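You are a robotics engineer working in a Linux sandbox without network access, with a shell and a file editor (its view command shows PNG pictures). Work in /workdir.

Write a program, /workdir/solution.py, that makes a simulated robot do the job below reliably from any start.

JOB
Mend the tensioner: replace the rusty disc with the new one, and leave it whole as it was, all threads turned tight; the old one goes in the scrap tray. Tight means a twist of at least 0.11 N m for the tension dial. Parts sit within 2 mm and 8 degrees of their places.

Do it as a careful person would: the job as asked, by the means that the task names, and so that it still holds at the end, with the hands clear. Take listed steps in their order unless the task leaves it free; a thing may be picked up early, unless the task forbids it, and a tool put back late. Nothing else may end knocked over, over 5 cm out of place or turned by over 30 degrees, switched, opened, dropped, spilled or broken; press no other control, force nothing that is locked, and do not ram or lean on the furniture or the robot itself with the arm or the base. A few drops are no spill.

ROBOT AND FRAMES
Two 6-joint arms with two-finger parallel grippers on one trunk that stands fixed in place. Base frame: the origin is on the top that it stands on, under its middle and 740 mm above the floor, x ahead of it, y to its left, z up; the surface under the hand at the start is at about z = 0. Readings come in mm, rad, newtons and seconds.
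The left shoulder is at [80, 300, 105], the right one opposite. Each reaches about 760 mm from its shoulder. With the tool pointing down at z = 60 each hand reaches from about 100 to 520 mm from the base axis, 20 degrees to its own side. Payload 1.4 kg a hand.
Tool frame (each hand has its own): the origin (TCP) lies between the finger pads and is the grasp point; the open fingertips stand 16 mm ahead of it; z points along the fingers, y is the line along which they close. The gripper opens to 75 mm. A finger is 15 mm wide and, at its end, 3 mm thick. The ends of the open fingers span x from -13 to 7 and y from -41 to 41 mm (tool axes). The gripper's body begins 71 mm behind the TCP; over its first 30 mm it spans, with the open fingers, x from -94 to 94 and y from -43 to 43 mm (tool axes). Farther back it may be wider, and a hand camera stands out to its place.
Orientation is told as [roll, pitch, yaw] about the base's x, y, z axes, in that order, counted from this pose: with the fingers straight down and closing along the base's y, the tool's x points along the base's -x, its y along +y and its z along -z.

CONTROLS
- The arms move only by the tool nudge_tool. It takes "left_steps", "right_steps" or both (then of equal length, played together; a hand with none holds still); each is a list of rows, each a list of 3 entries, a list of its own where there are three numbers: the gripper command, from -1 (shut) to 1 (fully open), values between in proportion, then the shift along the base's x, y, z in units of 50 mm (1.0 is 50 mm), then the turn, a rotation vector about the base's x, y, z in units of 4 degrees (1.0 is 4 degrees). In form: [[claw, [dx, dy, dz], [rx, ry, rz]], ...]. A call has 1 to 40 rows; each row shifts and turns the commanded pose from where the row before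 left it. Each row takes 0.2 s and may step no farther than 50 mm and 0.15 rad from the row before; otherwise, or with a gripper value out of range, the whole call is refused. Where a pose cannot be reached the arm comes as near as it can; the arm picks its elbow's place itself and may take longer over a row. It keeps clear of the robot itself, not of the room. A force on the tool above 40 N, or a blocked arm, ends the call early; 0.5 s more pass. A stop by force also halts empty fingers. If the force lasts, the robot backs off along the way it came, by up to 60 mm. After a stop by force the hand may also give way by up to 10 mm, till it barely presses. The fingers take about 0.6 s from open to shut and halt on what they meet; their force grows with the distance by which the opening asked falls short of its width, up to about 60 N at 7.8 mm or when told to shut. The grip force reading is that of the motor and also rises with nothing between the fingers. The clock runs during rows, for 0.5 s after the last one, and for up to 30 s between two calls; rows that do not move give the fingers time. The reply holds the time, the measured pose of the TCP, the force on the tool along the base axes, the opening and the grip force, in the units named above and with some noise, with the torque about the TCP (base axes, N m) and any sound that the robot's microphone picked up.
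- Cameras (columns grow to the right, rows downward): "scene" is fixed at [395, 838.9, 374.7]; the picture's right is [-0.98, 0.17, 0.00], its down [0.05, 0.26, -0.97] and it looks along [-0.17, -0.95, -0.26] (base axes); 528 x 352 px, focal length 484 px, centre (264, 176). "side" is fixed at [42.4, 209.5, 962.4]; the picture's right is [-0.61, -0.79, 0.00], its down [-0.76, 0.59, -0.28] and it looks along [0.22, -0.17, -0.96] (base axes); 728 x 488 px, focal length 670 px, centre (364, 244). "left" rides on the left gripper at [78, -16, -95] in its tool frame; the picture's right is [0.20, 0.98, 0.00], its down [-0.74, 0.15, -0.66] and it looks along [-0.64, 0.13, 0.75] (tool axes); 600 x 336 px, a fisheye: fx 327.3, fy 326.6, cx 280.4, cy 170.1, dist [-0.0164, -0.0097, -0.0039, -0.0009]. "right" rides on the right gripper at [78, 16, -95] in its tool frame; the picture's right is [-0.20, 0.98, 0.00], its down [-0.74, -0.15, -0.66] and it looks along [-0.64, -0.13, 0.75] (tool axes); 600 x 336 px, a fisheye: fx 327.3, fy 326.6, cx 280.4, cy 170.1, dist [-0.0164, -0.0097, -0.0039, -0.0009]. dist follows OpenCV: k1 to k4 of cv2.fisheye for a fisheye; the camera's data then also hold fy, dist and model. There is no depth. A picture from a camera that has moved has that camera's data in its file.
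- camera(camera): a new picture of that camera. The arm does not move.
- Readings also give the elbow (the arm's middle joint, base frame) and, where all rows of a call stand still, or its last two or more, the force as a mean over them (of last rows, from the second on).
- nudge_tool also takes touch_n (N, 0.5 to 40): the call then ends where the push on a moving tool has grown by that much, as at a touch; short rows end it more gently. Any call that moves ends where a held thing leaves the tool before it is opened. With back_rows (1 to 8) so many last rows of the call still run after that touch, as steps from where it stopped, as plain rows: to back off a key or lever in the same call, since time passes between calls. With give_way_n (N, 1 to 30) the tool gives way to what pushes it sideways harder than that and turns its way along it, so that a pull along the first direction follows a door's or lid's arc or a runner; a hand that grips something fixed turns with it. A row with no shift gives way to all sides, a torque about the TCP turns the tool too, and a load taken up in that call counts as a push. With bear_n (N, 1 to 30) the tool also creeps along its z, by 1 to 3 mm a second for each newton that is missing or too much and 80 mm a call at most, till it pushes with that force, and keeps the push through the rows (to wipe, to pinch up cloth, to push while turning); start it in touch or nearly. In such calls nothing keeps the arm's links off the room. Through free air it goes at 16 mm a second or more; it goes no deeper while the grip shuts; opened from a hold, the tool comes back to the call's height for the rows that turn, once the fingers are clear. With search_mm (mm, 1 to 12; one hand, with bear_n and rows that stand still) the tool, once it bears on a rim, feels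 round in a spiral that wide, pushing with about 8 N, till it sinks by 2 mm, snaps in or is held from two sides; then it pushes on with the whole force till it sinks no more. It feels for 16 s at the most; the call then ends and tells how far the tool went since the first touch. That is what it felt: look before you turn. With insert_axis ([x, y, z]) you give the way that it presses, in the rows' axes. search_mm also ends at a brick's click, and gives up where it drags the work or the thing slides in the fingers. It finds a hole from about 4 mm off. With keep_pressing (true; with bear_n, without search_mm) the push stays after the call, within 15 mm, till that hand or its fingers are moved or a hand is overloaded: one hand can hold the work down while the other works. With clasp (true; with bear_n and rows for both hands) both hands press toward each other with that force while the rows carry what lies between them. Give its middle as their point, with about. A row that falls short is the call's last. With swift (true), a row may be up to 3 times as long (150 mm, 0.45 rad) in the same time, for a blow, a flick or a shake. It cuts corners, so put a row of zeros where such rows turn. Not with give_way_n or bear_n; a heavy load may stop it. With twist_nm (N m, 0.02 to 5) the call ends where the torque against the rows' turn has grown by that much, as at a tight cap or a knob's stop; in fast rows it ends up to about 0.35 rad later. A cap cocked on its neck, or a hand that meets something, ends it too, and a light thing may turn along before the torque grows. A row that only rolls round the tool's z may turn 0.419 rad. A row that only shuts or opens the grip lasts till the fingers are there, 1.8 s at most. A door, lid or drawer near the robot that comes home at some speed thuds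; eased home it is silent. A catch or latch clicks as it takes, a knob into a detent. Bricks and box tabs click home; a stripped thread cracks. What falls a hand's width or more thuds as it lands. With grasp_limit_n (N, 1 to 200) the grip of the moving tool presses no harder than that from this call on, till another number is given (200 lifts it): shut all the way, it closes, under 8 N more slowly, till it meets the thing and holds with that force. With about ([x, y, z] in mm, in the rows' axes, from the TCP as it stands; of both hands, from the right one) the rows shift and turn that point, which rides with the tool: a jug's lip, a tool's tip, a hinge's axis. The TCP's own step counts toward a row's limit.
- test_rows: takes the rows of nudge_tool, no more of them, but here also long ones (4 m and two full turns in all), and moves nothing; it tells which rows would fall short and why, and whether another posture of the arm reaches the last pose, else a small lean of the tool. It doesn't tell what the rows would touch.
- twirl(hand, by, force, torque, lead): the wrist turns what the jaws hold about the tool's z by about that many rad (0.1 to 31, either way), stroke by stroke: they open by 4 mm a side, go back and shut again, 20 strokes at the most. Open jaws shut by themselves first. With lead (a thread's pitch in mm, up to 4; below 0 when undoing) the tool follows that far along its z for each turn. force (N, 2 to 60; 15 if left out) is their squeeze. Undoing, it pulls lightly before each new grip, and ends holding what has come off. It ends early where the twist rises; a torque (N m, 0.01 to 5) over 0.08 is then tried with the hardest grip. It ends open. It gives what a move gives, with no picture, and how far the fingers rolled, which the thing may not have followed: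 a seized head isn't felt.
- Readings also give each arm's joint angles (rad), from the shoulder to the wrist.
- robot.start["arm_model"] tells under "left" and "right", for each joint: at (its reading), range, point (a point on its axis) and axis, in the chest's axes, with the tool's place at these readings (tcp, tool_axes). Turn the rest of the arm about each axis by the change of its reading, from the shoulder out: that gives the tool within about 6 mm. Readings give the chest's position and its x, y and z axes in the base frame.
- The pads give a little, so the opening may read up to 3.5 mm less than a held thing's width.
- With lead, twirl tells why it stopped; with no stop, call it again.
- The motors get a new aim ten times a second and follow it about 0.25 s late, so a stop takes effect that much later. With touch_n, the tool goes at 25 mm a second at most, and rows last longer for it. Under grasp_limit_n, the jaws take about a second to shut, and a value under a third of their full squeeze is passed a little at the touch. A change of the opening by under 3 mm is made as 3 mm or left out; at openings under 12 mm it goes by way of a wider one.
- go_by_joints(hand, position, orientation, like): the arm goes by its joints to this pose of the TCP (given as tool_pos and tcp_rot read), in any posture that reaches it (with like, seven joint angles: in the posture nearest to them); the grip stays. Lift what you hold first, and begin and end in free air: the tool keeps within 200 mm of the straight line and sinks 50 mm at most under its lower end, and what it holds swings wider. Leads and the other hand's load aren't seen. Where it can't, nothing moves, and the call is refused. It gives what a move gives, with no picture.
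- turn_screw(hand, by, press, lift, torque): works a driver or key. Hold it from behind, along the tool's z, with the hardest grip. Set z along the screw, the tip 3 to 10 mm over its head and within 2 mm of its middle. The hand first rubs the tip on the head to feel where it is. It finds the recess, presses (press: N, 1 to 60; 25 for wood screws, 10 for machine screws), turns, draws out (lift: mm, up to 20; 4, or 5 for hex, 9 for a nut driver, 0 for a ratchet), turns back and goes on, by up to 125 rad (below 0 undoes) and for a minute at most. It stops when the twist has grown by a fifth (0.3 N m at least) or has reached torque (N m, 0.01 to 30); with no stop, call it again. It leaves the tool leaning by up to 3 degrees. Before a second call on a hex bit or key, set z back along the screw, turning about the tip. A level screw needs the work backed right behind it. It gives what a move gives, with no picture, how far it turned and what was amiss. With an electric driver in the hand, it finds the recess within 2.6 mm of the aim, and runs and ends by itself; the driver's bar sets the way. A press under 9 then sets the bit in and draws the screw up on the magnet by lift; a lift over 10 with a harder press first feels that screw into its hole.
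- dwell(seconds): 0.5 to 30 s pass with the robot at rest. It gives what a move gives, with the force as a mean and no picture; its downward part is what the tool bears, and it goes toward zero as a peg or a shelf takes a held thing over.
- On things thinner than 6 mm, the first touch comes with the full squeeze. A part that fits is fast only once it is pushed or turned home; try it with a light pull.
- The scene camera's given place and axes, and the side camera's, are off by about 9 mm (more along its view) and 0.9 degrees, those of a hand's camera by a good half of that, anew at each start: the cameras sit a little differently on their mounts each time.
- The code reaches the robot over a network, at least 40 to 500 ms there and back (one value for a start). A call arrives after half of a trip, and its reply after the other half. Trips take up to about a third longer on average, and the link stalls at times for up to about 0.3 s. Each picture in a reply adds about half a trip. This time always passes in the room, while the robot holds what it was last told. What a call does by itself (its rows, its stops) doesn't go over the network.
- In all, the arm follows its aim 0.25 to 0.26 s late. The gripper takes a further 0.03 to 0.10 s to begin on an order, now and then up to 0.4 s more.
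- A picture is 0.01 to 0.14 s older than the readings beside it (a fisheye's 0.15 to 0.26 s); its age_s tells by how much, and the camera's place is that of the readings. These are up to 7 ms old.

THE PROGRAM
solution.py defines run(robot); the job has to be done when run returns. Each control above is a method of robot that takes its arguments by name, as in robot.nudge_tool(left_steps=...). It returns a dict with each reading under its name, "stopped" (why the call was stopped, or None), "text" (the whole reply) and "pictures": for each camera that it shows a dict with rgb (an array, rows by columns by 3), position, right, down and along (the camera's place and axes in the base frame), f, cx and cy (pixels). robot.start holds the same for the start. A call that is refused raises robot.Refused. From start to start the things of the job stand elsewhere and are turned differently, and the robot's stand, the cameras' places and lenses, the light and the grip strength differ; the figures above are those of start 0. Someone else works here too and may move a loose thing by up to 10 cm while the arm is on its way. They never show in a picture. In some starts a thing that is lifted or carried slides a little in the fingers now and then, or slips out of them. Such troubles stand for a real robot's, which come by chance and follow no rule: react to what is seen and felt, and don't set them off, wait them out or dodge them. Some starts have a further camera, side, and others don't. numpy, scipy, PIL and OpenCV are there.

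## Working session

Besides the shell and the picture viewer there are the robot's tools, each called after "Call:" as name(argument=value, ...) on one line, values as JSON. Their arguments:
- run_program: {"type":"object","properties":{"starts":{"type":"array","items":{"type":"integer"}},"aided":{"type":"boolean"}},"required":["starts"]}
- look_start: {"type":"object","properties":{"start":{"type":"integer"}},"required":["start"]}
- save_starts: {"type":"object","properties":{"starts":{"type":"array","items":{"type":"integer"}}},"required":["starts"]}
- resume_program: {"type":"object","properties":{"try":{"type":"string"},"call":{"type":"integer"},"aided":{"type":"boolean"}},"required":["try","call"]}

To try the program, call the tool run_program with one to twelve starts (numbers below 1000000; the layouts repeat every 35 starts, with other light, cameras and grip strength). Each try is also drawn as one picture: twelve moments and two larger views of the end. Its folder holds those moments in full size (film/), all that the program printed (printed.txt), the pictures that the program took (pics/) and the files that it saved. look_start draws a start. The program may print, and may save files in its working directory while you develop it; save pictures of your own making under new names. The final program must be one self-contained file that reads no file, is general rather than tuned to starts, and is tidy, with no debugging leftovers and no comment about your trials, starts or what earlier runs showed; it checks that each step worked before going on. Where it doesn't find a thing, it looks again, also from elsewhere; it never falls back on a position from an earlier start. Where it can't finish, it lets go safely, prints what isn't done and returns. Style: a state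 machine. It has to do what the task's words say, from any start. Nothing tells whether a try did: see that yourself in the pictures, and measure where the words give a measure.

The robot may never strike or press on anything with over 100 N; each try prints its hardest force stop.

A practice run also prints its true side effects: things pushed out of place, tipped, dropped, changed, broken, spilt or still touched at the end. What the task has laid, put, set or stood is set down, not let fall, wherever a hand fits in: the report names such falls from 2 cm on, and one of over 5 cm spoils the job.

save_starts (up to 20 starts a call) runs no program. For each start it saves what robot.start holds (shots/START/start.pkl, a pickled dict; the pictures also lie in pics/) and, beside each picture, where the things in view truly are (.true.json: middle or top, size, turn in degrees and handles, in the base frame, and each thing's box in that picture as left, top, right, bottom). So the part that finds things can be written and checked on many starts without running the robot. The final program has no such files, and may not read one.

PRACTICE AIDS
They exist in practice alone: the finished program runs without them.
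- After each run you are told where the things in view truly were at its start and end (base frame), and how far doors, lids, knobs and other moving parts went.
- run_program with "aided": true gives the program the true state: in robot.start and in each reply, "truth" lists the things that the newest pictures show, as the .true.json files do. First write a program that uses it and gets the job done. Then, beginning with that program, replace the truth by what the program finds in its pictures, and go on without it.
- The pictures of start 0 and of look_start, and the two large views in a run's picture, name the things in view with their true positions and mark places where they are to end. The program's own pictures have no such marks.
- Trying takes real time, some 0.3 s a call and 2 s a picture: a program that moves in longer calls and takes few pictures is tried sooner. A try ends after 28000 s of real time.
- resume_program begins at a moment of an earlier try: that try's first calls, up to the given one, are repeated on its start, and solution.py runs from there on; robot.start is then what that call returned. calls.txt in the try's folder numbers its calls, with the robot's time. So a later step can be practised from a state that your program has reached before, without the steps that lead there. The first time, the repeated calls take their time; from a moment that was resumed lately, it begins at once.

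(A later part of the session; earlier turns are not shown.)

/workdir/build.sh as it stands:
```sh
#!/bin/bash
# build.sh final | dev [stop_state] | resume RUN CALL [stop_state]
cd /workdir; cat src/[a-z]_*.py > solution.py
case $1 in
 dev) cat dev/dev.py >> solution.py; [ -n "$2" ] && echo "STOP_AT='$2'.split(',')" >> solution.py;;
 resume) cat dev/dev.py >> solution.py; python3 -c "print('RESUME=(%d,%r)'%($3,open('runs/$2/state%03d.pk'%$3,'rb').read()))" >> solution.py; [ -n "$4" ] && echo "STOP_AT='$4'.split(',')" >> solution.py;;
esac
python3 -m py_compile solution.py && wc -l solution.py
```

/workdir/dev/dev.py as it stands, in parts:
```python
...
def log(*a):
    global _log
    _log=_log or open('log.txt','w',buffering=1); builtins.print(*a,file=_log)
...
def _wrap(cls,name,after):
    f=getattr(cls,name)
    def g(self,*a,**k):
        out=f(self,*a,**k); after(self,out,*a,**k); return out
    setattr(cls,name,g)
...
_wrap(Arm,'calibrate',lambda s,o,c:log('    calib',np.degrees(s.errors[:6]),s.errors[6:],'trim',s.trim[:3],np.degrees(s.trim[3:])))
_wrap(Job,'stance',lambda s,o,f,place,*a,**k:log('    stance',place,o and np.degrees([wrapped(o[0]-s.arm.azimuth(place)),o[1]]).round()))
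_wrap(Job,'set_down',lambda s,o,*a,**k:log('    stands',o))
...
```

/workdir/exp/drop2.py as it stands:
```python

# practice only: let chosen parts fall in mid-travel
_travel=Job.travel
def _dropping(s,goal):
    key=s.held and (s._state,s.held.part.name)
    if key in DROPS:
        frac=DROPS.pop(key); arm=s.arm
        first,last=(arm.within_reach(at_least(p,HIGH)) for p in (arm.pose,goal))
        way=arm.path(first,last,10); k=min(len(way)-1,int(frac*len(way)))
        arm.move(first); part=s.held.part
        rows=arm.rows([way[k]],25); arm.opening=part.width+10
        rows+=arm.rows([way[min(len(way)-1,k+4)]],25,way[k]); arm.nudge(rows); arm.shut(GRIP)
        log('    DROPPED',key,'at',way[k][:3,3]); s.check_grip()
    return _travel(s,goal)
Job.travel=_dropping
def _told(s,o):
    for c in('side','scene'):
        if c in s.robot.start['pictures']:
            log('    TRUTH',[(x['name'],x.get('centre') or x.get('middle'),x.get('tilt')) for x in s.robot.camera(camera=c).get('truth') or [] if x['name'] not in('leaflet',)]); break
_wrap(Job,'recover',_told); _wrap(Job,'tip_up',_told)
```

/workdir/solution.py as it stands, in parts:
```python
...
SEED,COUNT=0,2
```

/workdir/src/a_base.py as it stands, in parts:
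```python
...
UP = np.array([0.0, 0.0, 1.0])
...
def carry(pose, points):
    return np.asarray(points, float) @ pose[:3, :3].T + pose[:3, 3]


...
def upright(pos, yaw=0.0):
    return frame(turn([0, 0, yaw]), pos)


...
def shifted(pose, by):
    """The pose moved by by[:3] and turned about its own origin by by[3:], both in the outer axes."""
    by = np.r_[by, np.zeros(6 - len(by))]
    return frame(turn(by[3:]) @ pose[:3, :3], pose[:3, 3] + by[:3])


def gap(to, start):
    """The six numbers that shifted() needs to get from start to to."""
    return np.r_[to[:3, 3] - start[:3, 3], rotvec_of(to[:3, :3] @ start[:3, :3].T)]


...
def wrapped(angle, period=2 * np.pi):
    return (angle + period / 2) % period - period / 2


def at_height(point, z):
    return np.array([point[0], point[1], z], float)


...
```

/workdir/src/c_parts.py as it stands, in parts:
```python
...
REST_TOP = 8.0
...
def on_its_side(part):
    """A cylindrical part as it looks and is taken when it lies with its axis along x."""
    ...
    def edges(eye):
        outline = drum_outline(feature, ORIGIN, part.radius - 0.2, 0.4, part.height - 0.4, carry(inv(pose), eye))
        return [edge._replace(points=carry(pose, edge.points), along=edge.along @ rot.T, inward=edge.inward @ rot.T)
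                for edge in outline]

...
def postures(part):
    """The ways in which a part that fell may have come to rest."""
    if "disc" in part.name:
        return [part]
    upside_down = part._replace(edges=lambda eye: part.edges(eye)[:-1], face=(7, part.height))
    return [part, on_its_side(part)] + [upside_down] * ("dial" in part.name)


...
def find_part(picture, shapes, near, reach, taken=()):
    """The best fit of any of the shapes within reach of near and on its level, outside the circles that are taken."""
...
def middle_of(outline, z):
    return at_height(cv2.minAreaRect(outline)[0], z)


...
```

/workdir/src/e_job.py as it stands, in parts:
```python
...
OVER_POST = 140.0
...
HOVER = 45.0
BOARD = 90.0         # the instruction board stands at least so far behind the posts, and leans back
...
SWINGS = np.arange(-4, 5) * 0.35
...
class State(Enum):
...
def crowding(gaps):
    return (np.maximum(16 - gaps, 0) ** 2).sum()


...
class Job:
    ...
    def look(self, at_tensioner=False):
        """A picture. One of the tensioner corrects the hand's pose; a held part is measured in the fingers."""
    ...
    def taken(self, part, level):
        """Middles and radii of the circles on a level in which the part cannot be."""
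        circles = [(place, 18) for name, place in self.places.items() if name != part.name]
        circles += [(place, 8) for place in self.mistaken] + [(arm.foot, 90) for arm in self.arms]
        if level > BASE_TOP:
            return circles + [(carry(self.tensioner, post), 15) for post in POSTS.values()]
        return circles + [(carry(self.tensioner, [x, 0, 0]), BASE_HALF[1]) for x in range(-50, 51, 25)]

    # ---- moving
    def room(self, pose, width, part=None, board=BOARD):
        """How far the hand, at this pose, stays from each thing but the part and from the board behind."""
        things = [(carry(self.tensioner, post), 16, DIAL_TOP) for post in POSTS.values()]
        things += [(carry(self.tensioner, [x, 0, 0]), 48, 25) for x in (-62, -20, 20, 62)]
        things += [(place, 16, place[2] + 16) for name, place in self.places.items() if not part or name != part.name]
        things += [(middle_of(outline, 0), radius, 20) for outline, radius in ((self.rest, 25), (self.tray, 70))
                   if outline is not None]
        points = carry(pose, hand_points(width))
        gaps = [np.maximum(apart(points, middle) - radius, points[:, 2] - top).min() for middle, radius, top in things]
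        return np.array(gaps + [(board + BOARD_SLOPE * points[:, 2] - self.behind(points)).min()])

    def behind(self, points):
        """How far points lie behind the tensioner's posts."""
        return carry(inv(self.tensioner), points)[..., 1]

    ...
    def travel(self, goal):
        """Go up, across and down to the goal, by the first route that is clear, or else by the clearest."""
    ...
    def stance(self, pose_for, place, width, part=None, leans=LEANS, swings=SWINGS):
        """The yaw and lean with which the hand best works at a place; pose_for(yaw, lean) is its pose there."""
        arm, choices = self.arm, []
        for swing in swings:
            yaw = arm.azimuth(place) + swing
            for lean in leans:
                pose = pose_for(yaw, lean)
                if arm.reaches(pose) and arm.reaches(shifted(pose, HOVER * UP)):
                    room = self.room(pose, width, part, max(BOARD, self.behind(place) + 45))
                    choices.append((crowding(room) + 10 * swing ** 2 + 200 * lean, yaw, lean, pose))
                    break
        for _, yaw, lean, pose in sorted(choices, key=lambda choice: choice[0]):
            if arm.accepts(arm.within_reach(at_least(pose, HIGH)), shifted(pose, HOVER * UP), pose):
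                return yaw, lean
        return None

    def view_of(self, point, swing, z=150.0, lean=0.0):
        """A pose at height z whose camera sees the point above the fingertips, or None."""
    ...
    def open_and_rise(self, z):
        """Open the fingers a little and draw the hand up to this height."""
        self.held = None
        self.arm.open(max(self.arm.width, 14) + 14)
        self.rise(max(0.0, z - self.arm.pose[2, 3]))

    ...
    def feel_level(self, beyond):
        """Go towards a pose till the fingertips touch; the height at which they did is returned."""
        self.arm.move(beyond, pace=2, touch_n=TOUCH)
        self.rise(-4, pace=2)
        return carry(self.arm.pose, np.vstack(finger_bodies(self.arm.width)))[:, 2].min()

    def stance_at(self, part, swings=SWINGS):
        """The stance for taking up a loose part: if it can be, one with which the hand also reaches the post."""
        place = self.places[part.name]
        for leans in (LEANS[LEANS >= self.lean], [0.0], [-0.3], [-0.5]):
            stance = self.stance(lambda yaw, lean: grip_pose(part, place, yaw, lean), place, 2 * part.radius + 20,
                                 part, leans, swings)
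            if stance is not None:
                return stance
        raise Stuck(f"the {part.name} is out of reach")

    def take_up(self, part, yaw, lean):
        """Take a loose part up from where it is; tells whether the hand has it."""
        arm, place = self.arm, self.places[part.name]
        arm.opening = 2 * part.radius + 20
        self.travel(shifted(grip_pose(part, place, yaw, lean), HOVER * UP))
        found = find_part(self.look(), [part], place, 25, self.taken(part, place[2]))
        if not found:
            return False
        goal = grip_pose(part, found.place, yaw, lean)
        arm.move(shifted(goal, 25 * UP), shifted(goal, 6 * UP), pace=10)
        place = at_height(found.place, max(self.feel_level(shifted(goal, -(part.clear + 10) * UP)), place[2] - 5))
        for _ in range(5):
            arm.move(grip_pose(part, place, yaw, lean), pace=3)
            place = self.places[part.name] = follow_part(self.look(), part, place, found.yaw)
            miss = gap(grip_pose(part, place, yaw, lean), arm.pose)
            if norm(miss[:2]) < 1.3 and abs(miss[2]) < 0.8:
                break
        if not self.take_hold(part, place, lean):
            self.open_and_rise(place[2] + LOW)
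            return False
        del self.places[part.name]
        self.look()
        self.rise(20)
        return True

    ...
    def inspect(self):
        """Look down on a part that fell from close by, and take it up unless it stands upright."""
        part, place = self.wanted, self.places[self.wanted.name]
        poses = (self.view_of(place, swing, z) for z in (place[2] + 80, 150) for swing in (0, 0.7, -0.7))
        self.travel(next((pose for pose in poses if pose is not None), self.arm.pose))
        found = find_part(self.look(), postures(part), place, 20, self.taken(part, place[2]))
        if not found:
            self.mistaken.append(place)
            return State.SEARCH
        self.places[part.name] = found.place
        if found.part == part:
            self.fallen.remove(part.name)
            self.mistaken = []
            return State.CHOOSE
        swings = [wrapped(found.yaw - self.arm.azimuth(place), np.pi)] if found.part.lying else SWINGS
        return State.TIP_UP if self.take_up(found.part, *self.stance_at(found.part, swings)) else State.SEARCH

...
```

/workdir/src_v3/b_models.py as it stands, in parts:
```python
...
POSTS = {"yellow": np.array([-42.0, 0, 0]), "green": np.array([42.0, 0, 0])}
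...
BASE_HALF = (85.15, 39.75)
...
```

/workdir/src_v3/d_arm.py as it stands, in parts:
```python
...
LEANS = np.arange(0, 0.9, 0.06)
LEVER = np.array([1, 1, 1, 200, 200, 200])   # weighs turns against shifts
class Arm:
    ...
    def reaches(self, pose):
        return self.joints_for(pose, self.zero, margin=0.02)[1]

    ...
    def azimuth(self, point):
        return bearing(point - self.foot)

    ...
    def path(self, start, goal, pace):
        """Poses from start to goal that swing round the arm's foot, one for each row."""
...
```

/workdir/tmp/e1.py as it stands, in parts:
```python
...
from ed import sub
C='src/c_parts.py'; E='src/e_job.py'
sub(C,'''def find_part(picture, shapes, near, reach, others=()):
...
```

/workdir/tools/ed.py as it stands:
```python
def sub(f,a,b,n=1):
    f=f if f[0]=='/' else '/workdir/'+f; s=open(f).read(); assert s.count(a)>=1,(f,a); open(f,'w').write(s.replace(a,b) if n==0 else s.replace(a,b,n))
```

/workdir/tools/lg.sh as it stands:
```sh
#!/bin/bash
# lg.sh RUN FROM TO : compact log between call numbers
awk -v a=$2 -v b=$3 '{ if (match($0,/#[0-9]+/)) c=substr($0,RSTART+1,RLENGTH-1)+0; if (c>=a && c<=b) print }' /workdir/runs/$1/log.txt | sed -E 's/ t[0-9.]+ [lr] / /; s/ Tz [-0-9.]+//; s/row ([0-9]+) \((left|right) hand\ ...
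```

View /workdir/tmp/a.png

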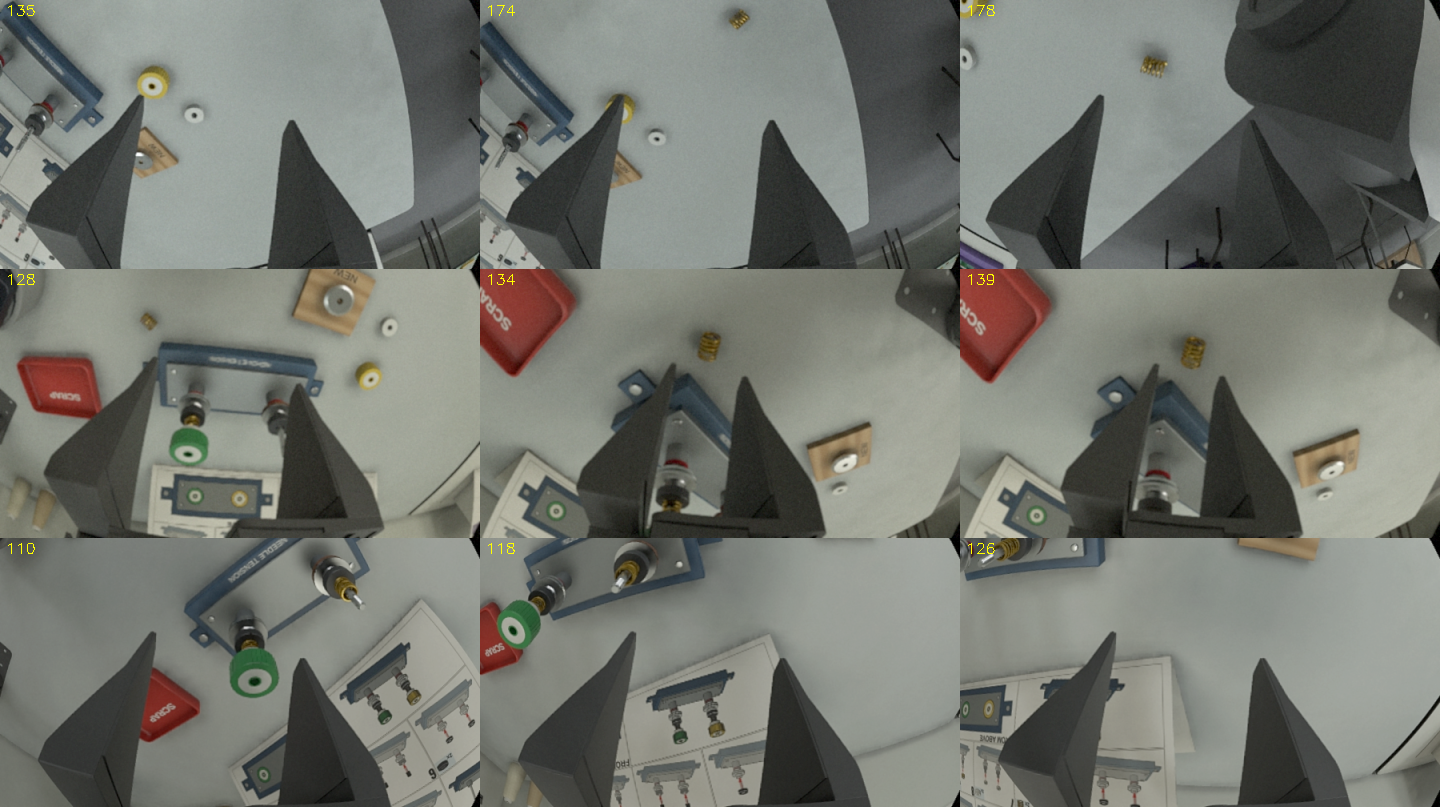

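```bash
cd /workdir && for s in 68 6 9 1 0; do echo "### $s"; awk '/^== /{st=$2; c=$5} /find .*array/ && st!="PICK" && st!="PARK" {print st, c, $0}' runs/037_start$s/log.txt | grep -v "new disc" | sed -E 's/ +/ /g; s/find (tension )?//; s/ [0-9] \[[^]]*\] / /; s/\(array\(//' | head -16; done
```

```text
### 68
SEARCH 124 spring 150 -> [303.95, 4.26, 2.37]), 29, 0.78, 'lying')
SEARCH 136 spring 26 -> [300.94, 102.46, 24. ]), 142, 0.78, 'lying')
SEARCH 183 spring 150 -> [405.2 , 258.15, 0.41]), 48, 0.65, 'lying')
SEARCH 201 spring 150 -> [391.81, 263.25, -0.77]), 65, 0.64, 'lying')
SEARCH 222 spring 150 -> [202.68, 398. , -0.72]), 0, 0.95, (4, 10))
INSPECT 243 spring 20 -> [201.21, 396.76, -0.67]), 0, 0.89, (4, 10))
SEARCH 266 release collar 150 -> [208.51, 128.76, 2.42]), 0, 1.0, (8, 8))
INSPECT 269 release collar 20 -> [207.79, 127.73, 2.33]), 0, 1.0, (8, 8))
### 6
SEARCH 103 spring collar 22 -> [223.2 , -33.29, 10.87]), 65, 0.75, 'lying')
INSPECT 106 spring collar 20 -> [223.76, -18.58, 10.86]), 85, 0.64, 'lying')
SEARCH 112 spring collar 150 -> [ 278.12, -155.13, 2.88]), 56, 0.72, 'lying')
SEARCH 118 spring collar 22 -> [218.47, -30.83, 10.88]), 38, 0.67, 'lying')
INSPECT 121 spring collar 20 -> [230.65, -22.18, 10.86]), 34, 0.67, 'lying')
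INSPECT 121 spring collar 25 -> [211.88, -34.57, 10.84]), 28, 0.64, 'lying')
SEARCH 141 spring collar 22 -> [234.9 , -25.8 , 10.89]), -4, 0.64, 'lying')
SEARCH 147 spring collar 22 -> [221.32, -25.91, 10.89]), 32, 0.67, 'lying')
SEARCH 153 spring collar 22 -> [236.72, -35.15, 10.9 ]), 26, 0.64, 'lying')
INSPECT 156 spring collar 20 -> [230.34, -21.34, 10.89]), 59, 0.67, 'lying')
SEARCH 162 spring collar 22 -> [235.5 , -32.55, 10.89]), -3, 0.64, 'lying')
INSPECT 165 spring collar 20 -> [228.73, -20.14, 10.86]), 70, 0.69, 'lying')
SEARCH 171 spring collar 150 -> [ 380.64, -108.84, 2.88]), 94, 0.83, 'lying')
SEARCH 177 spring collar 26 -> [306.58, -94.28, 24. ]), 110, 0.77, 'lying')
SEARCH 183 spring collar 22 -> [223.68, -34.35, 10.86]), 69, 0.67, 'lying')
SEARCH 189 spring collar 26 -> [ 360.12, -117.02, 24.02]), 146, 0.64, 'lying')
### 9
SEARCH 145 release collar 150 -> [417.73, 244.94, 0.1 ]), 0, 1.0, (8, 8))
SEARCH 151 release collar 150 -> [470.4 , 247.05, -0.05]), 0, 1.0, (8, 8))
INSPECT 154 release collar 20 -> [469.85, 246.07, 0.04]), 0, 1.0, (8, 8))
### 1
SEARCH 141 release collar 150 -> [243.9 , 335.05, -0.52]), 0, 1.0, (8, 8))
INSPECT 144 release collar 20 -> [245.68, 335.57, -0.53]), 0, 1.0, (8, 8))
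SEARCH 352 dial 150 -> [204.37, 168.44, 0.83]), 7, 0.87, 'lying')
INSPECT 355 dial 20 -> [205.5, 166.7, 0.9]), 7, 0.83, 'lying')
INSPECT 355 dial 25 -> [205.9 , 166.39, 0.98]), 7, 0.97, 'lying')
SEARCH 371 dial 150 -> [203.68, 168.43, 1.1 ]), 5, 0.69, 'lying')
INSPECT 374 dial 20 -> [205.7 , 167.26, 1.18]), 7, 1.0, 'lying')
INSPECT 374 dial 25 -> [205.36, 166.06, 1.21]), 7, 0.97, 'lying')
SEARCH 390 dial 150 -> [204. , 168.06, 1.11]), 5, 0.72, 'lying')
INSPECT 393 dial 20 -> [205.89, 167.07, 1.19]), 7, 0.94, 'lying')
INSPECT 393 dial 25 -> [205.45, 166.09, 1.23]), 7, 0.97, 'lying')
SEARCH 411 dial 150 -> [203.89, 168.35, 1.09]), 6, 0.78, 'lying')
INSPECT 414 dial 20 -> [205.41, 167.11, 1.17]), 7, 0.92, 'lying')
INSPECT 414 dial 25 -> [205.62, 166.29, 1.23]), 7, 0.97, 'lying')
SEARCH 436 dial 150 -> [203.76, 168.02, 1.1 ]), 6, 0.75, 'lying')
INSPECT 439 dial 20 -> [205.41, 166.91, 1.16]), 7, 0.92, 'lying')
### 0
SEARCH 283 release collar 150 -> [364.55, 205.63, -1.16]), 0, 1.0, (8, 8))
INSPECT 286 release collar 20 -> [363.15, 205.42, -1.12]), 0, 1.0, (8, 8))
SEARCH 408 dial 150 -> [337.57, 230.94, -1.12]), 0, 0.95, (13.5, 16))
INSPECT 411 dial 20 -> [336.06, 231.14, -1.2 ]), 0, 0.96, (13.5, 16))
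```

```bash
cd /workdir && cat > tmp/e2.py <<'EOF'
import sys; sys.path.insert(0,'tools')
from ed import sub
C='src/c_parts.py'; E='src/e_job.py'
sub(C,'''    """The ways in which a part that fell may have come to rest."""
    if "disc" in part.name:
        return [part]
    upside_down = part._replace(edges=lambda eye: part.edges(eye)[:-1], face=(7, part.height))
    return [part, on_its_side(part)] + [upside_down] * ("dial" in part.name)
''','''    """The ways in which a part that fell may have come to rest; the flat ones land flat."""
    upside_down = part._replace(edges=lambda eye: part.edges(eye)[:-1], face=(7, part.height))
    return [part] + [on_its_side(part)] * (part.height > 12) + [upside_down] * ("dial" in part.name)
''')
sub(E,'''                pose = pose_for(yaw, lean)
                if arm.reaches(pose) and arm.reaches(shifted(pose, HOVER * UP)):
                    room = self.room(pose, width, part, max(BOARD, self.behind(place) + 45))
                    choices.append((crowding(room) + 10 * swing ** 2 + 200 * lean, yaw, lean, pose))
                    break
''','''                pose = pose_for(yaw, lean)
                room = self.room(pose, width, part, max(BOARD, self.behind(place) + 45))
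                if room[:len(POSTS)].min() > 3 and arm.reaches(pose) and arm.reaches(shifted(pose, HOVER * UP)):
                    choices.append((crowding(room) + 10 * swing ** 2 + 200 * lean, yaw, lean, pose))
                    break
''')
sub(E,'''        """How far the hand, at this pose, stays from each thing but the part and from the board behind."""''',
'''        """How far the hand, at this pose, stays from the posts, from all else but the part, and from the board."""''')
sub(E,'''        for leans in (LEANS[LEANS >= self.lean], [0.0], [-0.3], [-0.5]):''','''        for leans in (LEANS[LEANS >= self.lean], [0.0], [-0.3], [-0.6]):''')
sub(E,'''        place = at_height(found.place, max(self.feel_level(shifted(goal, -(part.clear + 10) * UP)), place[2] - 5))
        for _ in range(5):
''','''        level = self.feel_level(shifted(goal, -(part.clear + 10) * UP))
        if level > place[2] + 14:
            self.open_and_rise(OVER_POST)
            return False
        place = at_height(found.place, max(level, place[2] - 5))
        for _ in range(5):
''')
sub(E,'''        """Look down on a part that fell from close by, and take it up unless it stands upright."""
        part, place = self.wanted, self.places[self.wanted.name]
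        poses = (self.view_of(place, swing, z) for z in (place[2] + 80, 150) for swing in (0, 0.7, -0.7))
        self.travel(next((pose for pose in poses if pose is not None), self.arm.pose))
        found = find_part(self.look(), postures(part), place, 20, self.taken(part, place[2]))
        if not found:
            self.mistaken.append(place)
            return State.SEARCH
''','''        """Make sure of a part that fell from a second point of view, and take it up unless it stands upright."""
        part, place, found = self.wanted, self.places[self.wanted.name], None
        for z, swing in product((place[2] + 80, 150), (0, 0.7, -0.7)):
            pose = self.view_of(place, swing, z)
            if pose is not None and norm(gap(pose, self.arm.pose) * LEVER) > 50:
                self.travel(pose)
                found = find_part(self.look(), postures(part), place, 12, self.taken(part, place[2]))
                break
        if not found or found.share < 0.72:
            self.mistaken.append(place)
            return State.SEARCH
''')
sub(E,'''        swings = [wrapped(found.yaw - self.arm.azimuth(place), np.pi)] if found.part.lying else SWINGS
''','''        swings = wrapped(found.yaw - self.arm.azimuth(place) + np.array([0, np.pi])) if found.part.lying else SWINGS
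''')
sub(E,'''        return circles + [(carry(self.tensioner, [x, 0, 0]), BASE_HALF[1]) for x in range(-50, 51, 25)]
''','''        if level < REST_TOP / 2 and self.rest is not None and part.name in self.fallen:
            circles.append((middle_of(self.rest, 0), 28))
        return circles + [(carry(self.tensioner, [x, 0, 0]), BASE_HALF[1]) for x in range(-50, 51, 25)]
''')
EOF
python3 tmp/e2.py; grep -n "def taken" -A12 src/e_job.py; grep -n "^==" runs/037_start2/log.txt | sed -n 6,10p;  grep -n "^==" runs/037_start1/log.txt | grep -E "RECOVER|SEARCH" | head -6
```

```text
172:    def taken(self, part, level):
173-        """Middles and radii of the circles on a level in which the part cannot be."""
174-        circles = [(place, 18) for name, place in self.places.items() if name != part.name]
175-        circles += [(place, 8) for place in self.mistaken] + [(arm.foot, 90) for arm in self.arms]
176-        if level > BASE_TOP:
177-            return circles + [(carry(self.tensioner, post), 15) for post in POSTS.values()]
178-        if level < REST_TOP / 2 and self.rest is not None and part.name in self.fallen:
179-            circles.append((middle_of(self.rest, 0), 28))
180-        return circles + [(carry(self.tensioner, [x, 0, 0]), BASE_HALF[1]) for x in range(-50, 51, 25)]
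181-
182-    # ---- moving
183-
184-    def room(self, pose, width, part=None, board=BOARD):
109:== PARK at call 97 spring collar
121:== TAKE_OFF at call 105 
136:== PARK at call 118 tension spring
142:== RECOVER at call 122 tension spring
146:== SEARCH at call 125 tension spring
165:== RECOVER at call 138 release collar
169:== SEARCH at call 141 release collar
234:== SEARCH at call 188 new disc
429:== RECOVER at call 336 tension dial
446:== SEARCH at call 352 tension dial
475:== SEARCH at call 371 tension dial
```

```bash
cd /workdir && python3 - <<'EOF'
import sys; sys.path.insert(0,'tools')
from ed import sub
sub('src/e_job.py','''        if level < REST_TOP / 2 and self.rest is not None and part.name in self.fallen:
            circles.append((middle_of(self.rest, 0), 28))
''','')
sub('dev/dev.py','''_wrap(Job,'stance',lambda s,o,f,place,*a,**k:log('    stance',place,o and np.degrees([wrapped(o[0]-s.arm.azimuth(place)),o[1]]).round()))''',
'''_wrap(Job,'stance',lambda s,o,f,place,width,*a,**k:log('    stance',place,o and np.degrees([wrapped(o[0]-s.arm.azimuth(place)),o[1]]).round(),o and ('postgap',s.room(f(*o),width)[:2].min().round())))''')
EOF
./build.sh resume 037_start2 125 take_off
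```

```text
1700 solution.py
```

Call:
resume_program(try="037_start2", call=125, aided=true)

```text
start 2: the program ran to its end; ended at 290 s after 62 calls; force stops 0; side effects: none; picture: runs/038_start2/film.png
truly, at the start (base frame, mm): 
truly, at the end (base frame, mm): 
Not done: the rusty disc is not in the scrap tray; the stack is not built up with the new disc; the dial has not been turned tight.
```

```bash
cd /workdir && r=$(ls -t runs | head -1); echo $r; sh tools/lg.sh $r 0 230 | grep -vE "> None$|route|test_rows" | cut -c1-170 | head -90
```

```text
038_start2
== SEARCH at call 125 tension spring
 #127 n5 [200.3 162.4 150.5] tilt [0.3 -0.1] F [-0.3, -0.8, 0.8] w 74.9 
 #128 look
 find tension spring 2 [210.17 124.19 -0.57] 150 -> (array([167.36, 89.89, -0.55]), 2, 0.81, 'lying')
== INSPECT at call 128 
 #130 n7 [173.3 106.9 82.4] tilt [0.1 -0.2] F [0.4, 0.8, -0.8] w 74.9 
 #131 look
 find tension spring 2 [167.36 89.89 -0.55] 12 -> (array([167.01, 85.86, -0.53]), -2, 0.89, 'lying')
 stance [167.01 85.86 -0.53] [61. 17.] ('postgap', np.float64(5.0))
 #133 n7 [160.6 88.1 60.5] tilt [16.3 -0.7] F [0.5, 0.1, 0.1] w 34.9 
 #134 look
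 find tension spring 1 [167.01 85.86 -0.53] 25 -> (array([169.38, 85.62, -0.53]), 0, 1.0, 'lying')
 #135 n5 [163.1 84.7 24.3] tilt [16.9 -0.8] F [0.3, 0.2, 0.5] w 34.9 
 #136 n10 [164.1 84.6 20.5] tilt [16.9 -0.8] F [0.1, -0.5, -0.1] w 34.9 tn=3.0 STOP4 
 #137 n4 [163.9 84.4 20.4] tilt [17. -1.] F [-0.3, 0.3, 4.3] w 34.6 
 level 3.23 expected -0.53
 #138 n2 [164.1 84.6 20.4] tilt [17. -1.] F [-0.2, 0.6, 3.6] w 34.6 
 #139 look
 follow tension spring [-3.84 -1.03 0. ] 25 0.69
 #140 n3 [163.3 84.4 20.5] tilt [17. -1.] F [1.3, -0.1, 1.8] w 34.9 
 #141 look
 follow tension spring [0.03 -0.27 0. ] 25 0.69
 #142 n2 [162.9 84.6 20.7] tilt [17.2 -0.7] F [0.3, -0.9, 0.8] w 34.9 
 #143 look
 follow tension spring [-0.07 0.09 0. ] 26 0.72
 #144 n2 [162.8 84.5 20.7] tilt [17.4 -0.7] F [0.0, -0.1, 0.6] w 34.9 
 #145 look
 follow tension spring [-0.12 0.02 0. ] 32 0.89
 #146 n2 [160.9 85.6 20.9] tilt [17.2 -0.5] F [0.5, 0.2, -0.2] w 34.9 
 #147 look
 follow tension spring [0.04 0.01 0. ] 25 0.69
 #148 n1 [157.9 87.5 20.9] tilt [16.6 0.1] F [0.9, -0.2, 0.3] w 12.2 gl=28.0 
 #149 look held 10/0.77 pt [-1.65 0. 19.07]
 #150 n4 [158.2 87.6 40.7] tilt [16.5 0.3] F [1.3, 0.3, -0.4] w 12.2 
== TIP_UP at call 150 tension spring
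 #152 n19 [193.3 195.3 86.4] tilt [-8.8 -14.3] F [-0.2, 1.2, -0.4] w 12.2 
 #153 look held 7/0.54 pt [-2.08 0. 19.07]
 bare [191.53 189.24 -0.47] True
 #154 n6 [197.1 196.8 31.9] tilt [-8.3 -14.7] F [-0.3, -0.7, -0.2] w 12.2 
 #155 n15 [195.5 195.7 19.8] tilt [-8.5 -14.6] F [-0.5, 0.1, -0.1] w 12.2 tn=3.0 STOP8 
 #156 n1 [195.4 195.5 19.8] tilt [-8.5 -14.6] F [0.1, 0.3, 0.0] w 28.1 
 #157 n5 [195.6 195.3 53.2] tilt [-8.6 -14.6] F [-0.4, -0.2, 0.5] w 28.1 
 stands [191.69 189.08 2.2 ]
 #158 n6 [196.9 196.1 67.6] tilt [-16.3 -27.8] F [-0.8, -0.4, 0.4] w 33.1 
 #159 look
 find tension spring 1 [191.69 189.08 2.2 ] 25 -> (array([189.05, 192.26, 2.05]), 61, 0.69, 'lying')
 #160 n6 [192.7 200.3 26.1] tilt [-16.4 -28. ] F [0.6, -0.5, 0.5] w 33.1 
 #161 n10 [193.6 199.5 19. ] tilt [-16.3 -28. ] F [0.3, 1.1, 0.5] w 33.1 tn=3.0 STOP5 
 #162 n4 [194.3 199.8 18.8] tilt [-16.1 -28.1] F [-1.0, -0.4, 4.7] w 33.1 
 level 2.16 expected 2.2
 #163 n2 [194. 199.1 18.8] tilt [-16. -28.] F [1.3, 0.8, 3.5] w 33.1 
 #164 look
 follow tension spring [0.96 -0.08 0. ] 31 0.86
 #165 n2 [193.8 199.4 18.9] tilt [-16.3 -27.9] F [0.6, 1.2, 2.9] w 33.1 
 #166 look
 follow tension spring [-0.12 0.36 0. ] 32 0.89
 #167 n2 [192.8 199.9 19. ] tilt [-16.8 -27.9] F [-0.4, -0.1, 1.0] w 33.1 
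 #168 look
 follow tension spring [-0.68 -0.03 0. ] 32 0.89
 #169 n2 [193.3 199.7 19.2] tilt [-16.5 -28. ] F [-0.1, 0.4, 0.0] w 33.1 
 #170 look
 follow tension spring [0.37 0.01 0. ] 32 0.89
 #171 n2 [193.4 199.9 19.6] tilt [-16.5 -28. ] F [-0.6, 0.1, -0.4] w 33.1 
 #172 look
 follow tension spring [0.1 0.29 0. ] 32 0.89
 #173 n1 [193.9 200.5 19.3] tilt [-16.7 -27.8] F [0.6, -0.8, 1.5] w 12.2 gl=28.0 
 #174 look held 13/1.00 pt [2.56 0. 19.15]
 #175 n3 [194.3 200.3 38.8] tilt [-16.7 -27.8] F [0.6, -0.1, -0.5] w 12.2 
 #176 n20 [184.5 178.1 52.2] tilt [16.6 27.5] F [0.2, 0.4, 0.1] w 12.2 
 #177 n3 [185.7 177.4 40.6] tilt [16.3 28.1] F [-0.3, -0.6, 0.4] w 12.2 
 #178 n15 [185.8 178.1 26.8] tilt [16.3 28.4] F [0.1, 0.0, -1.0] w 12.2 tn=3.0 STOP11 
 #179 n1 [185.9 178.4 25.9] tilt [16.3 28.2] F [-0.5, -0.6, 0.7] w 28.4 
 #180 n5 [185.6 177.8 60.3] tilt [16.4 28.2] F [-0.6, -0.8, -0.2] w 28.4 
 stands [192.33 189.4 12.59]
== SEARCH at call 180 tension spring
 #182 n15 [177.9 226. 151.1] tilt [0.2 0.1] F [0.2, -0.2, -1.0] w 74.9 
 #183 look
 find tension spring 2 [192.33 189.4 -0.47] 150 -> (array([187.56, 181.81, -0.44]), 0, 0.82, (4, 10))
== INSPECT at call 183 
 #185 n6 [198.1 197.3 81.5] tilt [-0. 0.] F [0.5, 0.1, 0.3] w 74.9 
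 #186 look
 find tension spring 2 [187.56 181.81 -0.44] 12 -> (array([187.53, 179.55, -0.4 ]), 0, 0.93, (4, 10))
== TAKE_OFF at call 186 
cpu 3.1690795840000003
END side []
```

```bash
cd /workdir && python3 - <<'EOF'
import sys; sys.path.insert(0,'tools')
from ed import sub
sub('src/e_job.py','''                    choices.append((crowding(room) + 10 * swing ** 2 + 200 * lean, yaw, lean, pose))
                    break
''','''                    choices.append((crowding(room) + 10 * swing ** 2 + 200 * lean, yaw, lean, pose))
                    if room[:len(POSTS)].min() > 12:
                        break
''')
EOF
sh tools/lg.sh 037_start1 333 356 | grep -vE "> None$|route|test_rows" | cut -c1-150 | head -24; ./build.sh resume 037_start1 352
```

```text
 #333 n4 [162.4 141.1 40.8] tilt [-0.2 0.1] F [-0.5, 1.4, 0.2] w 30.4 
== PUT_ON at call 333 tension dial
 #334 n5 [162.9 141.4 146.2] tilt [-0.2 0.2] F [0.8, 0.5, -0.4] w 30.4 
 #335 n5 [258.8 152.1 146.9] tilt [0.1 0.1] F [-1.2, 0.0, -0.6] w 42.3 heard:thud
 #336 n1 [259.6 152.3 146.8] tilt [0.1 0.1] F [-0.5, 0.5, -0.3] w 0.0 gl=28.0 
 DROPPED ('PUT_ON', 'tension dial') at [226.48 143.41 146. ]
== RECOVER at call 336 tension dial
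 #337 n1 [259.8 152.4 146.8] tilt [0.1 0.1] F [-0.4, 0.2, 0.3] w 28.1 
 #338 n2 [259.8 152.4 146.8] tilt [0.1 0.1] F [0.3, -0.3, -0.5] w 28.1 
 #339 n4 [285.7 163.6 141.4] tilt [0.1 -0.2] F [-0.9, 0.5, 0.4] w 48.1 
 #340 look tens 168 tcp-post [0.48 -1.46 141.85]
 #341 n4 [285.7 164.3 120.7] tilt [0. 0.] F [0.3, -0.1, 0.7] w 48.1 
 #342 look tens 156 tcp-post [-0.2 0.1 120.44]
 #343 n3 [286.1 163.8 118.8] tilt [0.2 -0.1] F [-0.4, -0.2, 0.5] w 48.1 tn=6.0 
 #344 look tens 150 tcp-post [1.14 -0.84 118.86]
 #345 n2 [285. 164.3 115.1] tilt [-0.2 -0.1] F [0.6, 0.6, 0.6] w 48.1 tn=6.0 
 #346 look tens 152 tcp-post [-0.28 -0.1 115.2 ]
 #347 n2 [286.3 165. 116.3] tilt [0. 0.1] F [-1.3, 0.4, 0.5] w 48.1 tn=6.0 
 #348 look tens 150 tcp-post [0.93 0.75 116.29]
 #349 n1 [286.3 163.9 117.3] tilt [-0.3 -0.2] F [1.2, -0.2, -0.2] w 5.3 gl=28.0 
 #350 n1 [286.7 164.4 117.3] tilt [-0.3 -0.2] F [-0.4, 0.9, 0.5] w 28.3 
 #351 n4 [286.3 164.6 138.4] tilt [-0.2 -0.2] F [0.1, 0.8, -0.2] w 28.3 
 TRUTH []
== SEARCH at call 352 tension dial
1700 solution.py
```

Call:
resume_program(try="037_start1", call=352, aided=true)

```text
start 1: the program ran to its end; ended at 880 s after 159 calls; force stops 0; side effects: none; picture: runs/039_start1/film.png
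truly, at the start (base frame, mm): 
truly, at the end (base frame, mm): 
The tensioner is mended.
```

```bash
cd /workdir && r=$(ls -t runs | head -1); echo $r; sh tools/lg.sh $r 0 470 | grep -E "^==|find.*array|stance|level|stands|gl=|bare" | cut -c1-150 | head -70
```

```text
039_start1
== SEARCH at call 352 tension dial
 find tension dial 3 [259.56 152.28 0.84] 150 -> (array([204.28, 168.95, 0.83]), 7, 0.91, 'lying')
== INSPECT at call 355 
 find tension dial 3 [204.28 168.95 0.83] 12 -> (array([205.38, 166.66, 0.88]), 7, 0.97, 'lying')
 stance [205.38 166.66 0.88] [49. 21.] ('postgap', np.float64(14.0))
 find tension dial 1 [205.38 166.66 0.88] 25 -> (array([207.03, 166.09, 1.19]), 8, 1.0, 'lying')
 level 2.31 expected 0.88
 #375 n1 [200.1 164.9 29.5] tilt [19.7 2.5] F [0.6, -0.2, 0.1] w 30.4 gl=28.0 
== TIP_UP at call 377 tension dial
 bare [261.3 356.39 -0.82] True
 stands [262.43 356.79 1.34]
 find tension dial 1 [262.43 356.79 1.34] 25 -> (array([261.66, 357.55, 1.14]), 55, 0.94, 'lying')
 level 1.97 expected 1.34
 #397 n1 [258.3 348.8 30.7] tilt [18.4 26.6] F [-0.7, 0.1, -0.6] w 30.1 gl=28.0 
 stands [262.48 357.35 10.34]
== SEARCH at call 404 tension dial
 find tension dial 3 [262.48 357.35 -0.84] 150 -> (array([269.82, 370.45, -0.86]), 0, 0.95, (13.5, 16))
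== INSPECT at call 407 
 find tension dial 3 [269.82 370.45 -0.86] 12 -> (array([271.32, 372.09, -0.78]), 0, 0.96, (13.5, 16))
== PICK at call 410 tension dial
 stance [271.32 372.09 -0.78] [0. 0.] ('postgap', np.float64(135.0))
 find tension dial 1 [271.32 372.09 -0.78] 25 -> (array([272.47, 370.85, -0.78]), 0, 0.96, (13.5, 16))
 level 0.18 expected -0.78
 #423 n1 [272.1 371.2 20.2] tilt [0.1 0. ] F [0.1, -1.4, 0.4] w 30.6 gl=28.0 
== PUT_ON at call 425 tension dial
== SCREW_ON at call 453 
 #464 n1 [284.6 164.3 121.5] tilt [-0. 0.1] F [0.3, -0.4, 0.5] w 30.6 gl=14.0 
 #468 n1 [285. 164.6 119.9] tilt [-0.3 -0. ] F [0.7, -0.2, -0.5] w 31.5 gl=14.0 
```

```bash
cd /workdir && cat > exp/rand_drops.py <<'EOF'

_run=run
def run(robot):
    global DROPS
    rng=np.random.default_rng(int(np.asarray(robot.start['pictures']['scene']['rgb']).sum())%100003+SEED)
    keys=[(s,n) for n in('release collar','tension spring','spring collar','tension dial','upper disc') for s in('PARK','PUT_ON')]+[('PUT_ON','new disc'),('SCRAP','rusty disc')]
    DROPS={keys[i]:float(rng.uniform(0.1,0.9)) for i in rng.permutation(len(keys))[:COUNT]}
    log('DROPS',DROPS); _run(robot)
EOF
./build.sh dev && cat exp/drop2.py exp/rand_drops.py >> solution.py && echo "SEED,COUNT=1,3" >> solution.py && python3 -m py_compile solution.py; cp -r src src_v4
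```

```text
1699 solution.py
```

Call:
run_program(starts=[3,4,5,8,10,11,14,15,17,21], aided=true)

```text
start 3: the program ran to its end; ended at 554 s after 364 calls; force stops 0; side effects: tension worn was dropped, not set down; picture: runs/040_start3/film.png
truly, at the start (base frame, mm): 
truly, at the end (base frame, mm): 
Stopped in SEARCH: too many attempts
Not done: the rusty disc is not in the scrap tray; the stack is not built up with the new disc; the dial has not been turned tight.

start 4: the program ran to its end; ended at 857 s after 606 calls; force stops 0; side effects: none; picture: runs/040_start4/film.png
truly, at the start (base frame, mm): 
truly, at the end (base frame, mm): felt washer middle [275.0, 162.0, 44.0], turned -119.0 degrees; new disc middle [275.0, 162.0, 51.0], turned 151.0 degrees; disc middle [275.0, 162.0, 61.0], turned -96.0 degrees; release collar middle [275.0, 162.0, 70.0], turned -89.0 degrees; tension spring middle [360.0, 277.0, 7.0], turned 60.0 degrees; spring collar middle [247.0, 281.0, 4.0], turned -63.0 degrees; felt washer middle [275.0, 78.0, 44.0], turned -90.0 degrees; disc middle [275.0, 78.0, 51.0], turned -90.0 degrees; disc middle [275.0, 78.0, 61.0], turned -90.0 degrees; release collar middle [275.0, 78.0, 70.0], turned -90.0 degrees; tension spring middle [275.0, 78.0, 82.0], turned -90.0 degrees; spring collar middle [275.0, 78.0, 94.0], turned -90.0 degrees; tension dial middle [154.0, 141.0, 8.0], turned -35.0 degrees; tension dial middle [275.0, 78.0, 106.0], turned -90.0 degrees; rusty disc middle [303.0, -108.0, 9.0], turned -64.0 degrees; scrap tray top [305.0, -110.0, 4.0], turned -90.0 degrees
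Stopped in SEARCH: the tension spring is not in sight
Not done: the stack is not built up with the new disc; the dial has not been turned tight.

start 5: the program ran to its end; ended at 922 s after 628 calls; force stops 0; side effects: none; picture: runs/040_start5/film.png
truly, at the start (base frame, mm): 
truly, at the end (base frame, mm): 
The tensioner is mended.

start 8: the program ran to its end; ended at 954 s after 618 calls; force stops 0; side effects: none; picture: runs/040_start8/film.png
truly, at the start (base frame, mm): 
truly, at the end (base frame, mm): new disc middle [225.0, 162.0, 51.0], turned -170.0 degrees; disc middle [225.0, 162.0, 61.0], turned -89.0 degrees; release collar middle [225.0, 162.0, 70.0], turned -145.0 degrees; tension spring middle [225.0, 162.0, 82.0], turned -86.0 degrees; spring collar middle [225.0, 162.0, 94.0], turned -28.0 degrees; felt washer middle [225.0, 78.0, 44.0], turned -90.0 degrees; disc middle [225.0, 78.0, 51.0], turned -90.0 degrees; disc middle [225.0, 78.0, 61.0], turned -90.0 degrees; release collar middle [225.0, 78.0, 70.0], turned -90.0 degrees; tension spring middle [225.0, 78.0, 82.0], turned -90.0 degrees; spring collar middle [225.0, 78.0, 94.0], turned -90.0 degrees; tension dial middle [225.0, 162.0, 106.0], turned 81.0 degrees; tension dial middle [225.0, 78.0, 106.0], turned -90.0 degrees; rusty disc middle [256.0, -112.0, 9.0], turned -154.0 degrees; scrap tray top [256.0, -110.0, 4.0], turned -90.0 degrees; thread cone middle [600.0, -375.0, 57.0], turned -20.0 degrees
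The tensioner is mended.

start 10: the program ran to its end; ended at 461 s after 338 calls; force stops 0; side effects: tension worn was dropped, not set down; picture: runs/040_start10/film.png
truly, at the start (base frame, mm): 
truly, at the end (base frame, mm): 
Stopped in SEARCH: the rusty disc is not in sight
Not done: the rusty disc is not in the scrap tray; the stack is not built up with the new disc; the dial has not been turned tight.

start 11: the program ran to its end; ended at 704 s after 649 calls; force stops 0; side effects: none; picture: runs/040_start11/film.png
truly, at the start (base frame, mm): 
truly, at the end (base frame, mm): 
Stopped in SEARCH: too many attempts
Not done: the rusty disc is not in the scrap tray; the stack is not built up with the new disc; the dial has not been turned tight.

start 14: the program ran to its end; ended at 763 s after 499 calls; force stops 0; side effects: none; picture: runs/040_start14/film.png
truly, at the start (base frame, mm): 
truly, at the end (base frame, mm): 
Stopped in SEARCH: the new disc is not in sight
Not done: the stack is not built up with the new disc; the dial has not been turned tight.

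start 15: the program ran to its end; ended at 1046 s after 659 calls; force stops 0; side effects: none; picture: runs/040_start15/film.png
truly, at the start (base frame, mm): 
truly, at the end (base frame, mm): 
The tensioner is mended.

start 17: the program ran to its end; ended at 680 s after 474 calls; force stops 0; side effects: none; picture: runs/040_start17/film.png
truly, at the start (base frame, mm): 
truly, at the end (base frame, mm): 
Stopped in SEARCH: the tension spring is not in sight
Not done: the rusty disc is not in the scrap tray; the stack is not built up with the new disc; the dial has not been turned tight.

start 21: the program ran to its end; ended at 645 s after 557 calls; force stops 0; side effects: none; picture: runs/040_start21/film.png
truly, at the start (base frame, mm): felt washer middle [292.0, -115.0, 44.0], turned -45.0 degrees; new disc middle [191.0, 21.0, 13.0], turned -72.0 degrees; disc middle [292.0, -115.0, 61.0], turned -45.0 degrees; release collar middle [292.0, -115.0, 70.0], turned -45.0 degrees; tension spring middle [292.0, -115.0, 82.0], turned -45.0 degrees; spring collar middle [292.0, -115.0, 94.0], turned -45.0 degrees; disc middle [351.0, -175.0, 51.0], turned -45.0 degrees; disc middle [351.0, -175.0, 61.0], turned -45.0 degrees; release collar middle [351.0, -175.0, 70.0], turned -45.0 degrees; tension spring middle [351.0, -175.0, 82.0], turned -45.0 degrees; spring collar middle [351.0, -175.0, 94.0], turned -45.0 degrees; tension dial middle [292.0, -115.0, 106.0], turned -45.0 degrees; tension dial middle [351.0, -175.0, 106.0], turned -45.0 degrees; rusty disc middle [292.0, -115.0, 51.0], turned -45.0 degrees; scrap tray top [506.0, -286.0, 4.0], turned -45.0 degrees; scrap tray middle [506.0, -286.0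, 10.0], turned -45.0 degrees
truly, at the end (base frame, mm): felt washer middle [292.0, -115.0, 44.0], turned -63.0 degrees; new disc middle [191.0, 21.0, 13.0], turned -72.0 degrees; disc middle [180.0, -88.0, 5.0], turned 174.0 degrees; release collar middle [268.0, -272.0, 4.0], turned -75.0 degrees; tension spring middle [185.0, -178.0, 8.0], turned -17.0 degrees; spring collar middle [234.0, -223.0, 4.0], turned -58.0 degrees; felt washer middle [351.0, -175.0, 44.0], turned -45.0 degrees; disc middle [351.0, -175.0, 51.0], turned -45.0 degrees; disc middle [351.0, -175.0, 61.0], turned -45.0 degrees; release collar middle [351.0, -175.0, 70.0], turned -45.0 degrees; tension spring middle [351.0, -175.0, 82.0], turned -45.0 degrees; spring collar middle [351.0, -175.0, 94.0], turned -45.0 degrees; tension dial middle [143.0, -99.0, 8.0], turned 74.0 degrees; tension dial middle [351.0, -175.0, 106.0], turned -45.0 degrees; rusty disc middle [292.0, -115.0, 51.0], turned -63.0 degrees; scrap tray top [506.0, -286.0, 4.0], turned -45.0 degrees
Stopped in SEARCH: the upper disc is not in sight
Not done: the rusty disc is not in the scrap tray; the stack is not built up with the new disc; the dial has not been turned tight.
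```

```bash
cd /workdir && for s in 3 4 5 8 10 11 14 15 17 21; do echo "### $s"; awk '/DROPPED/{printf "\n  %s %s %s @[%s %s]: ", $2,$3,$4,$6,$7; f=1; n=0} /^== /{ if(f){ printf "%s@%s ", substr($2,1,4), $5; n++; if($2~/TAKE_OFF|PICK|PUT_ON|RETREAT|SCREW/ || n>7) f=0} }' runs/040_start$s/log.txt; echo; done
```

```text
### 3

  ('PARK', 'spring collar') @[[286.76 161.95]: RECO@98 SEAR@101 INSP@104 TAKE@107 
  ('SCRAP', 'rusty disc') @[[292.23 87.49]: RECO@183 SEAR@186 INSP@198 PICK@202 
### 4

  ('PARK', 'tension spring') @[[291.73 193.32]: RECO@124 SEAR@127 INSP@169 TIP_@191 SEAR@222 INSP@225 TAKE@228 
  ('PUT_ON', 'tension spring') @[[292.91 275.94]: RECO@429 SEAR@432 INSP@435 SEAR@441 INSP@453 SEAR@456 INSP@468 SEAR@471 
### 5

  ('PARK', 'tension spring') @[[255.13 212.4]: RECO@119 SEAR@122 INSP@125 SEAR@128 INSP@131 TAKE@134 
  ('PUT_ON', 'release collar') @[[306.29 147.92]: RECO@269 SEAR@285 INSP@336 SEAR@339 INSP@405 PICK@408 
  ('PUT_ON', 'spring collar') @[[363.94 229.27]: RECO@504 SEAR@507 INSP@510 PICK@513 
### 8

  ('PARK', 'tension dial') @[[257.36 327.84]: RECO@79 SEAR@82 INSP@85 TIP_@103 SEAR@132 INSP@135 TIP_@151 SEAR@178 
  ('PUT_ON', 'release collar') @[[279.72 410.25]: RECO@375 SEAR@378 INSP@381 PICK@384 
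  ('PUT_ON', 'spring collar') @[[244.39 355.7]: RECO@488 SEAR@491 INSP@494 PICK@497 
### 10

  ('PARK', 'tension dial') @[[290.06 211.46]: RECO@79 SEAR@82 INSP@85 TAKE@88 
  ('SCRAP', 'rusty disc') @[[209.15 8.81]: RECO@203 SEAR@206 INSP@209 SEAR@209 INSP@218 SEAR@221 LET_@332 RETR@332 
### 11

  ('PARK', 'upper disc') @[[ 353.27]: RECO@169 SEAR@172 INSP@178 SEAR@181 INSP@184 SEAR@187 INSP@196 SEAR@199 
### 14

  ('PUT_ON', 'new disc') @[[260.87 196.04]: RECO@222 SEAR@234 INSP@237 SEAR@240 INSP@325 SEAR@328 INSP@352 SEAR@355 
### 15

  ('PARK', 'release collar') @[[211.32 46.52]: RECO@150 SEAR@153 INSP@156 TAKE@159 
  ('SCRAP', 'rusty disc') @[[303.29 77.33]: RECO@200 SEAR@203 INSP@206 PICK@210 
  ('PUT_ON', 'tension dial') @[[279.34 224.95]: RECO@399 SEAR@411 INSP@462 TIP_@482 SEAR@511 INSP@514 TIP_@530 SEAR@561 
### 17

  ('PARK', 'tension dial') @[[248.07 268.68]: RECO@76 SEAR@79 INSP@82 TAKE@85 
  ('PARK', 'tension spring') @[[256.58 260.63]: RECO@125 SEAR@128 INSP@149 SEAR@152 INSP@155 SEAR@158 INSP@191 SEAR@194 
### 21

  ('PARK', 'upper disc') @[[ 255.86]: RECO@193 SEAR@196 INSP@199 SEAR@202 INSP@223 SEAR@226 INSP@241 SEAR@244 
```

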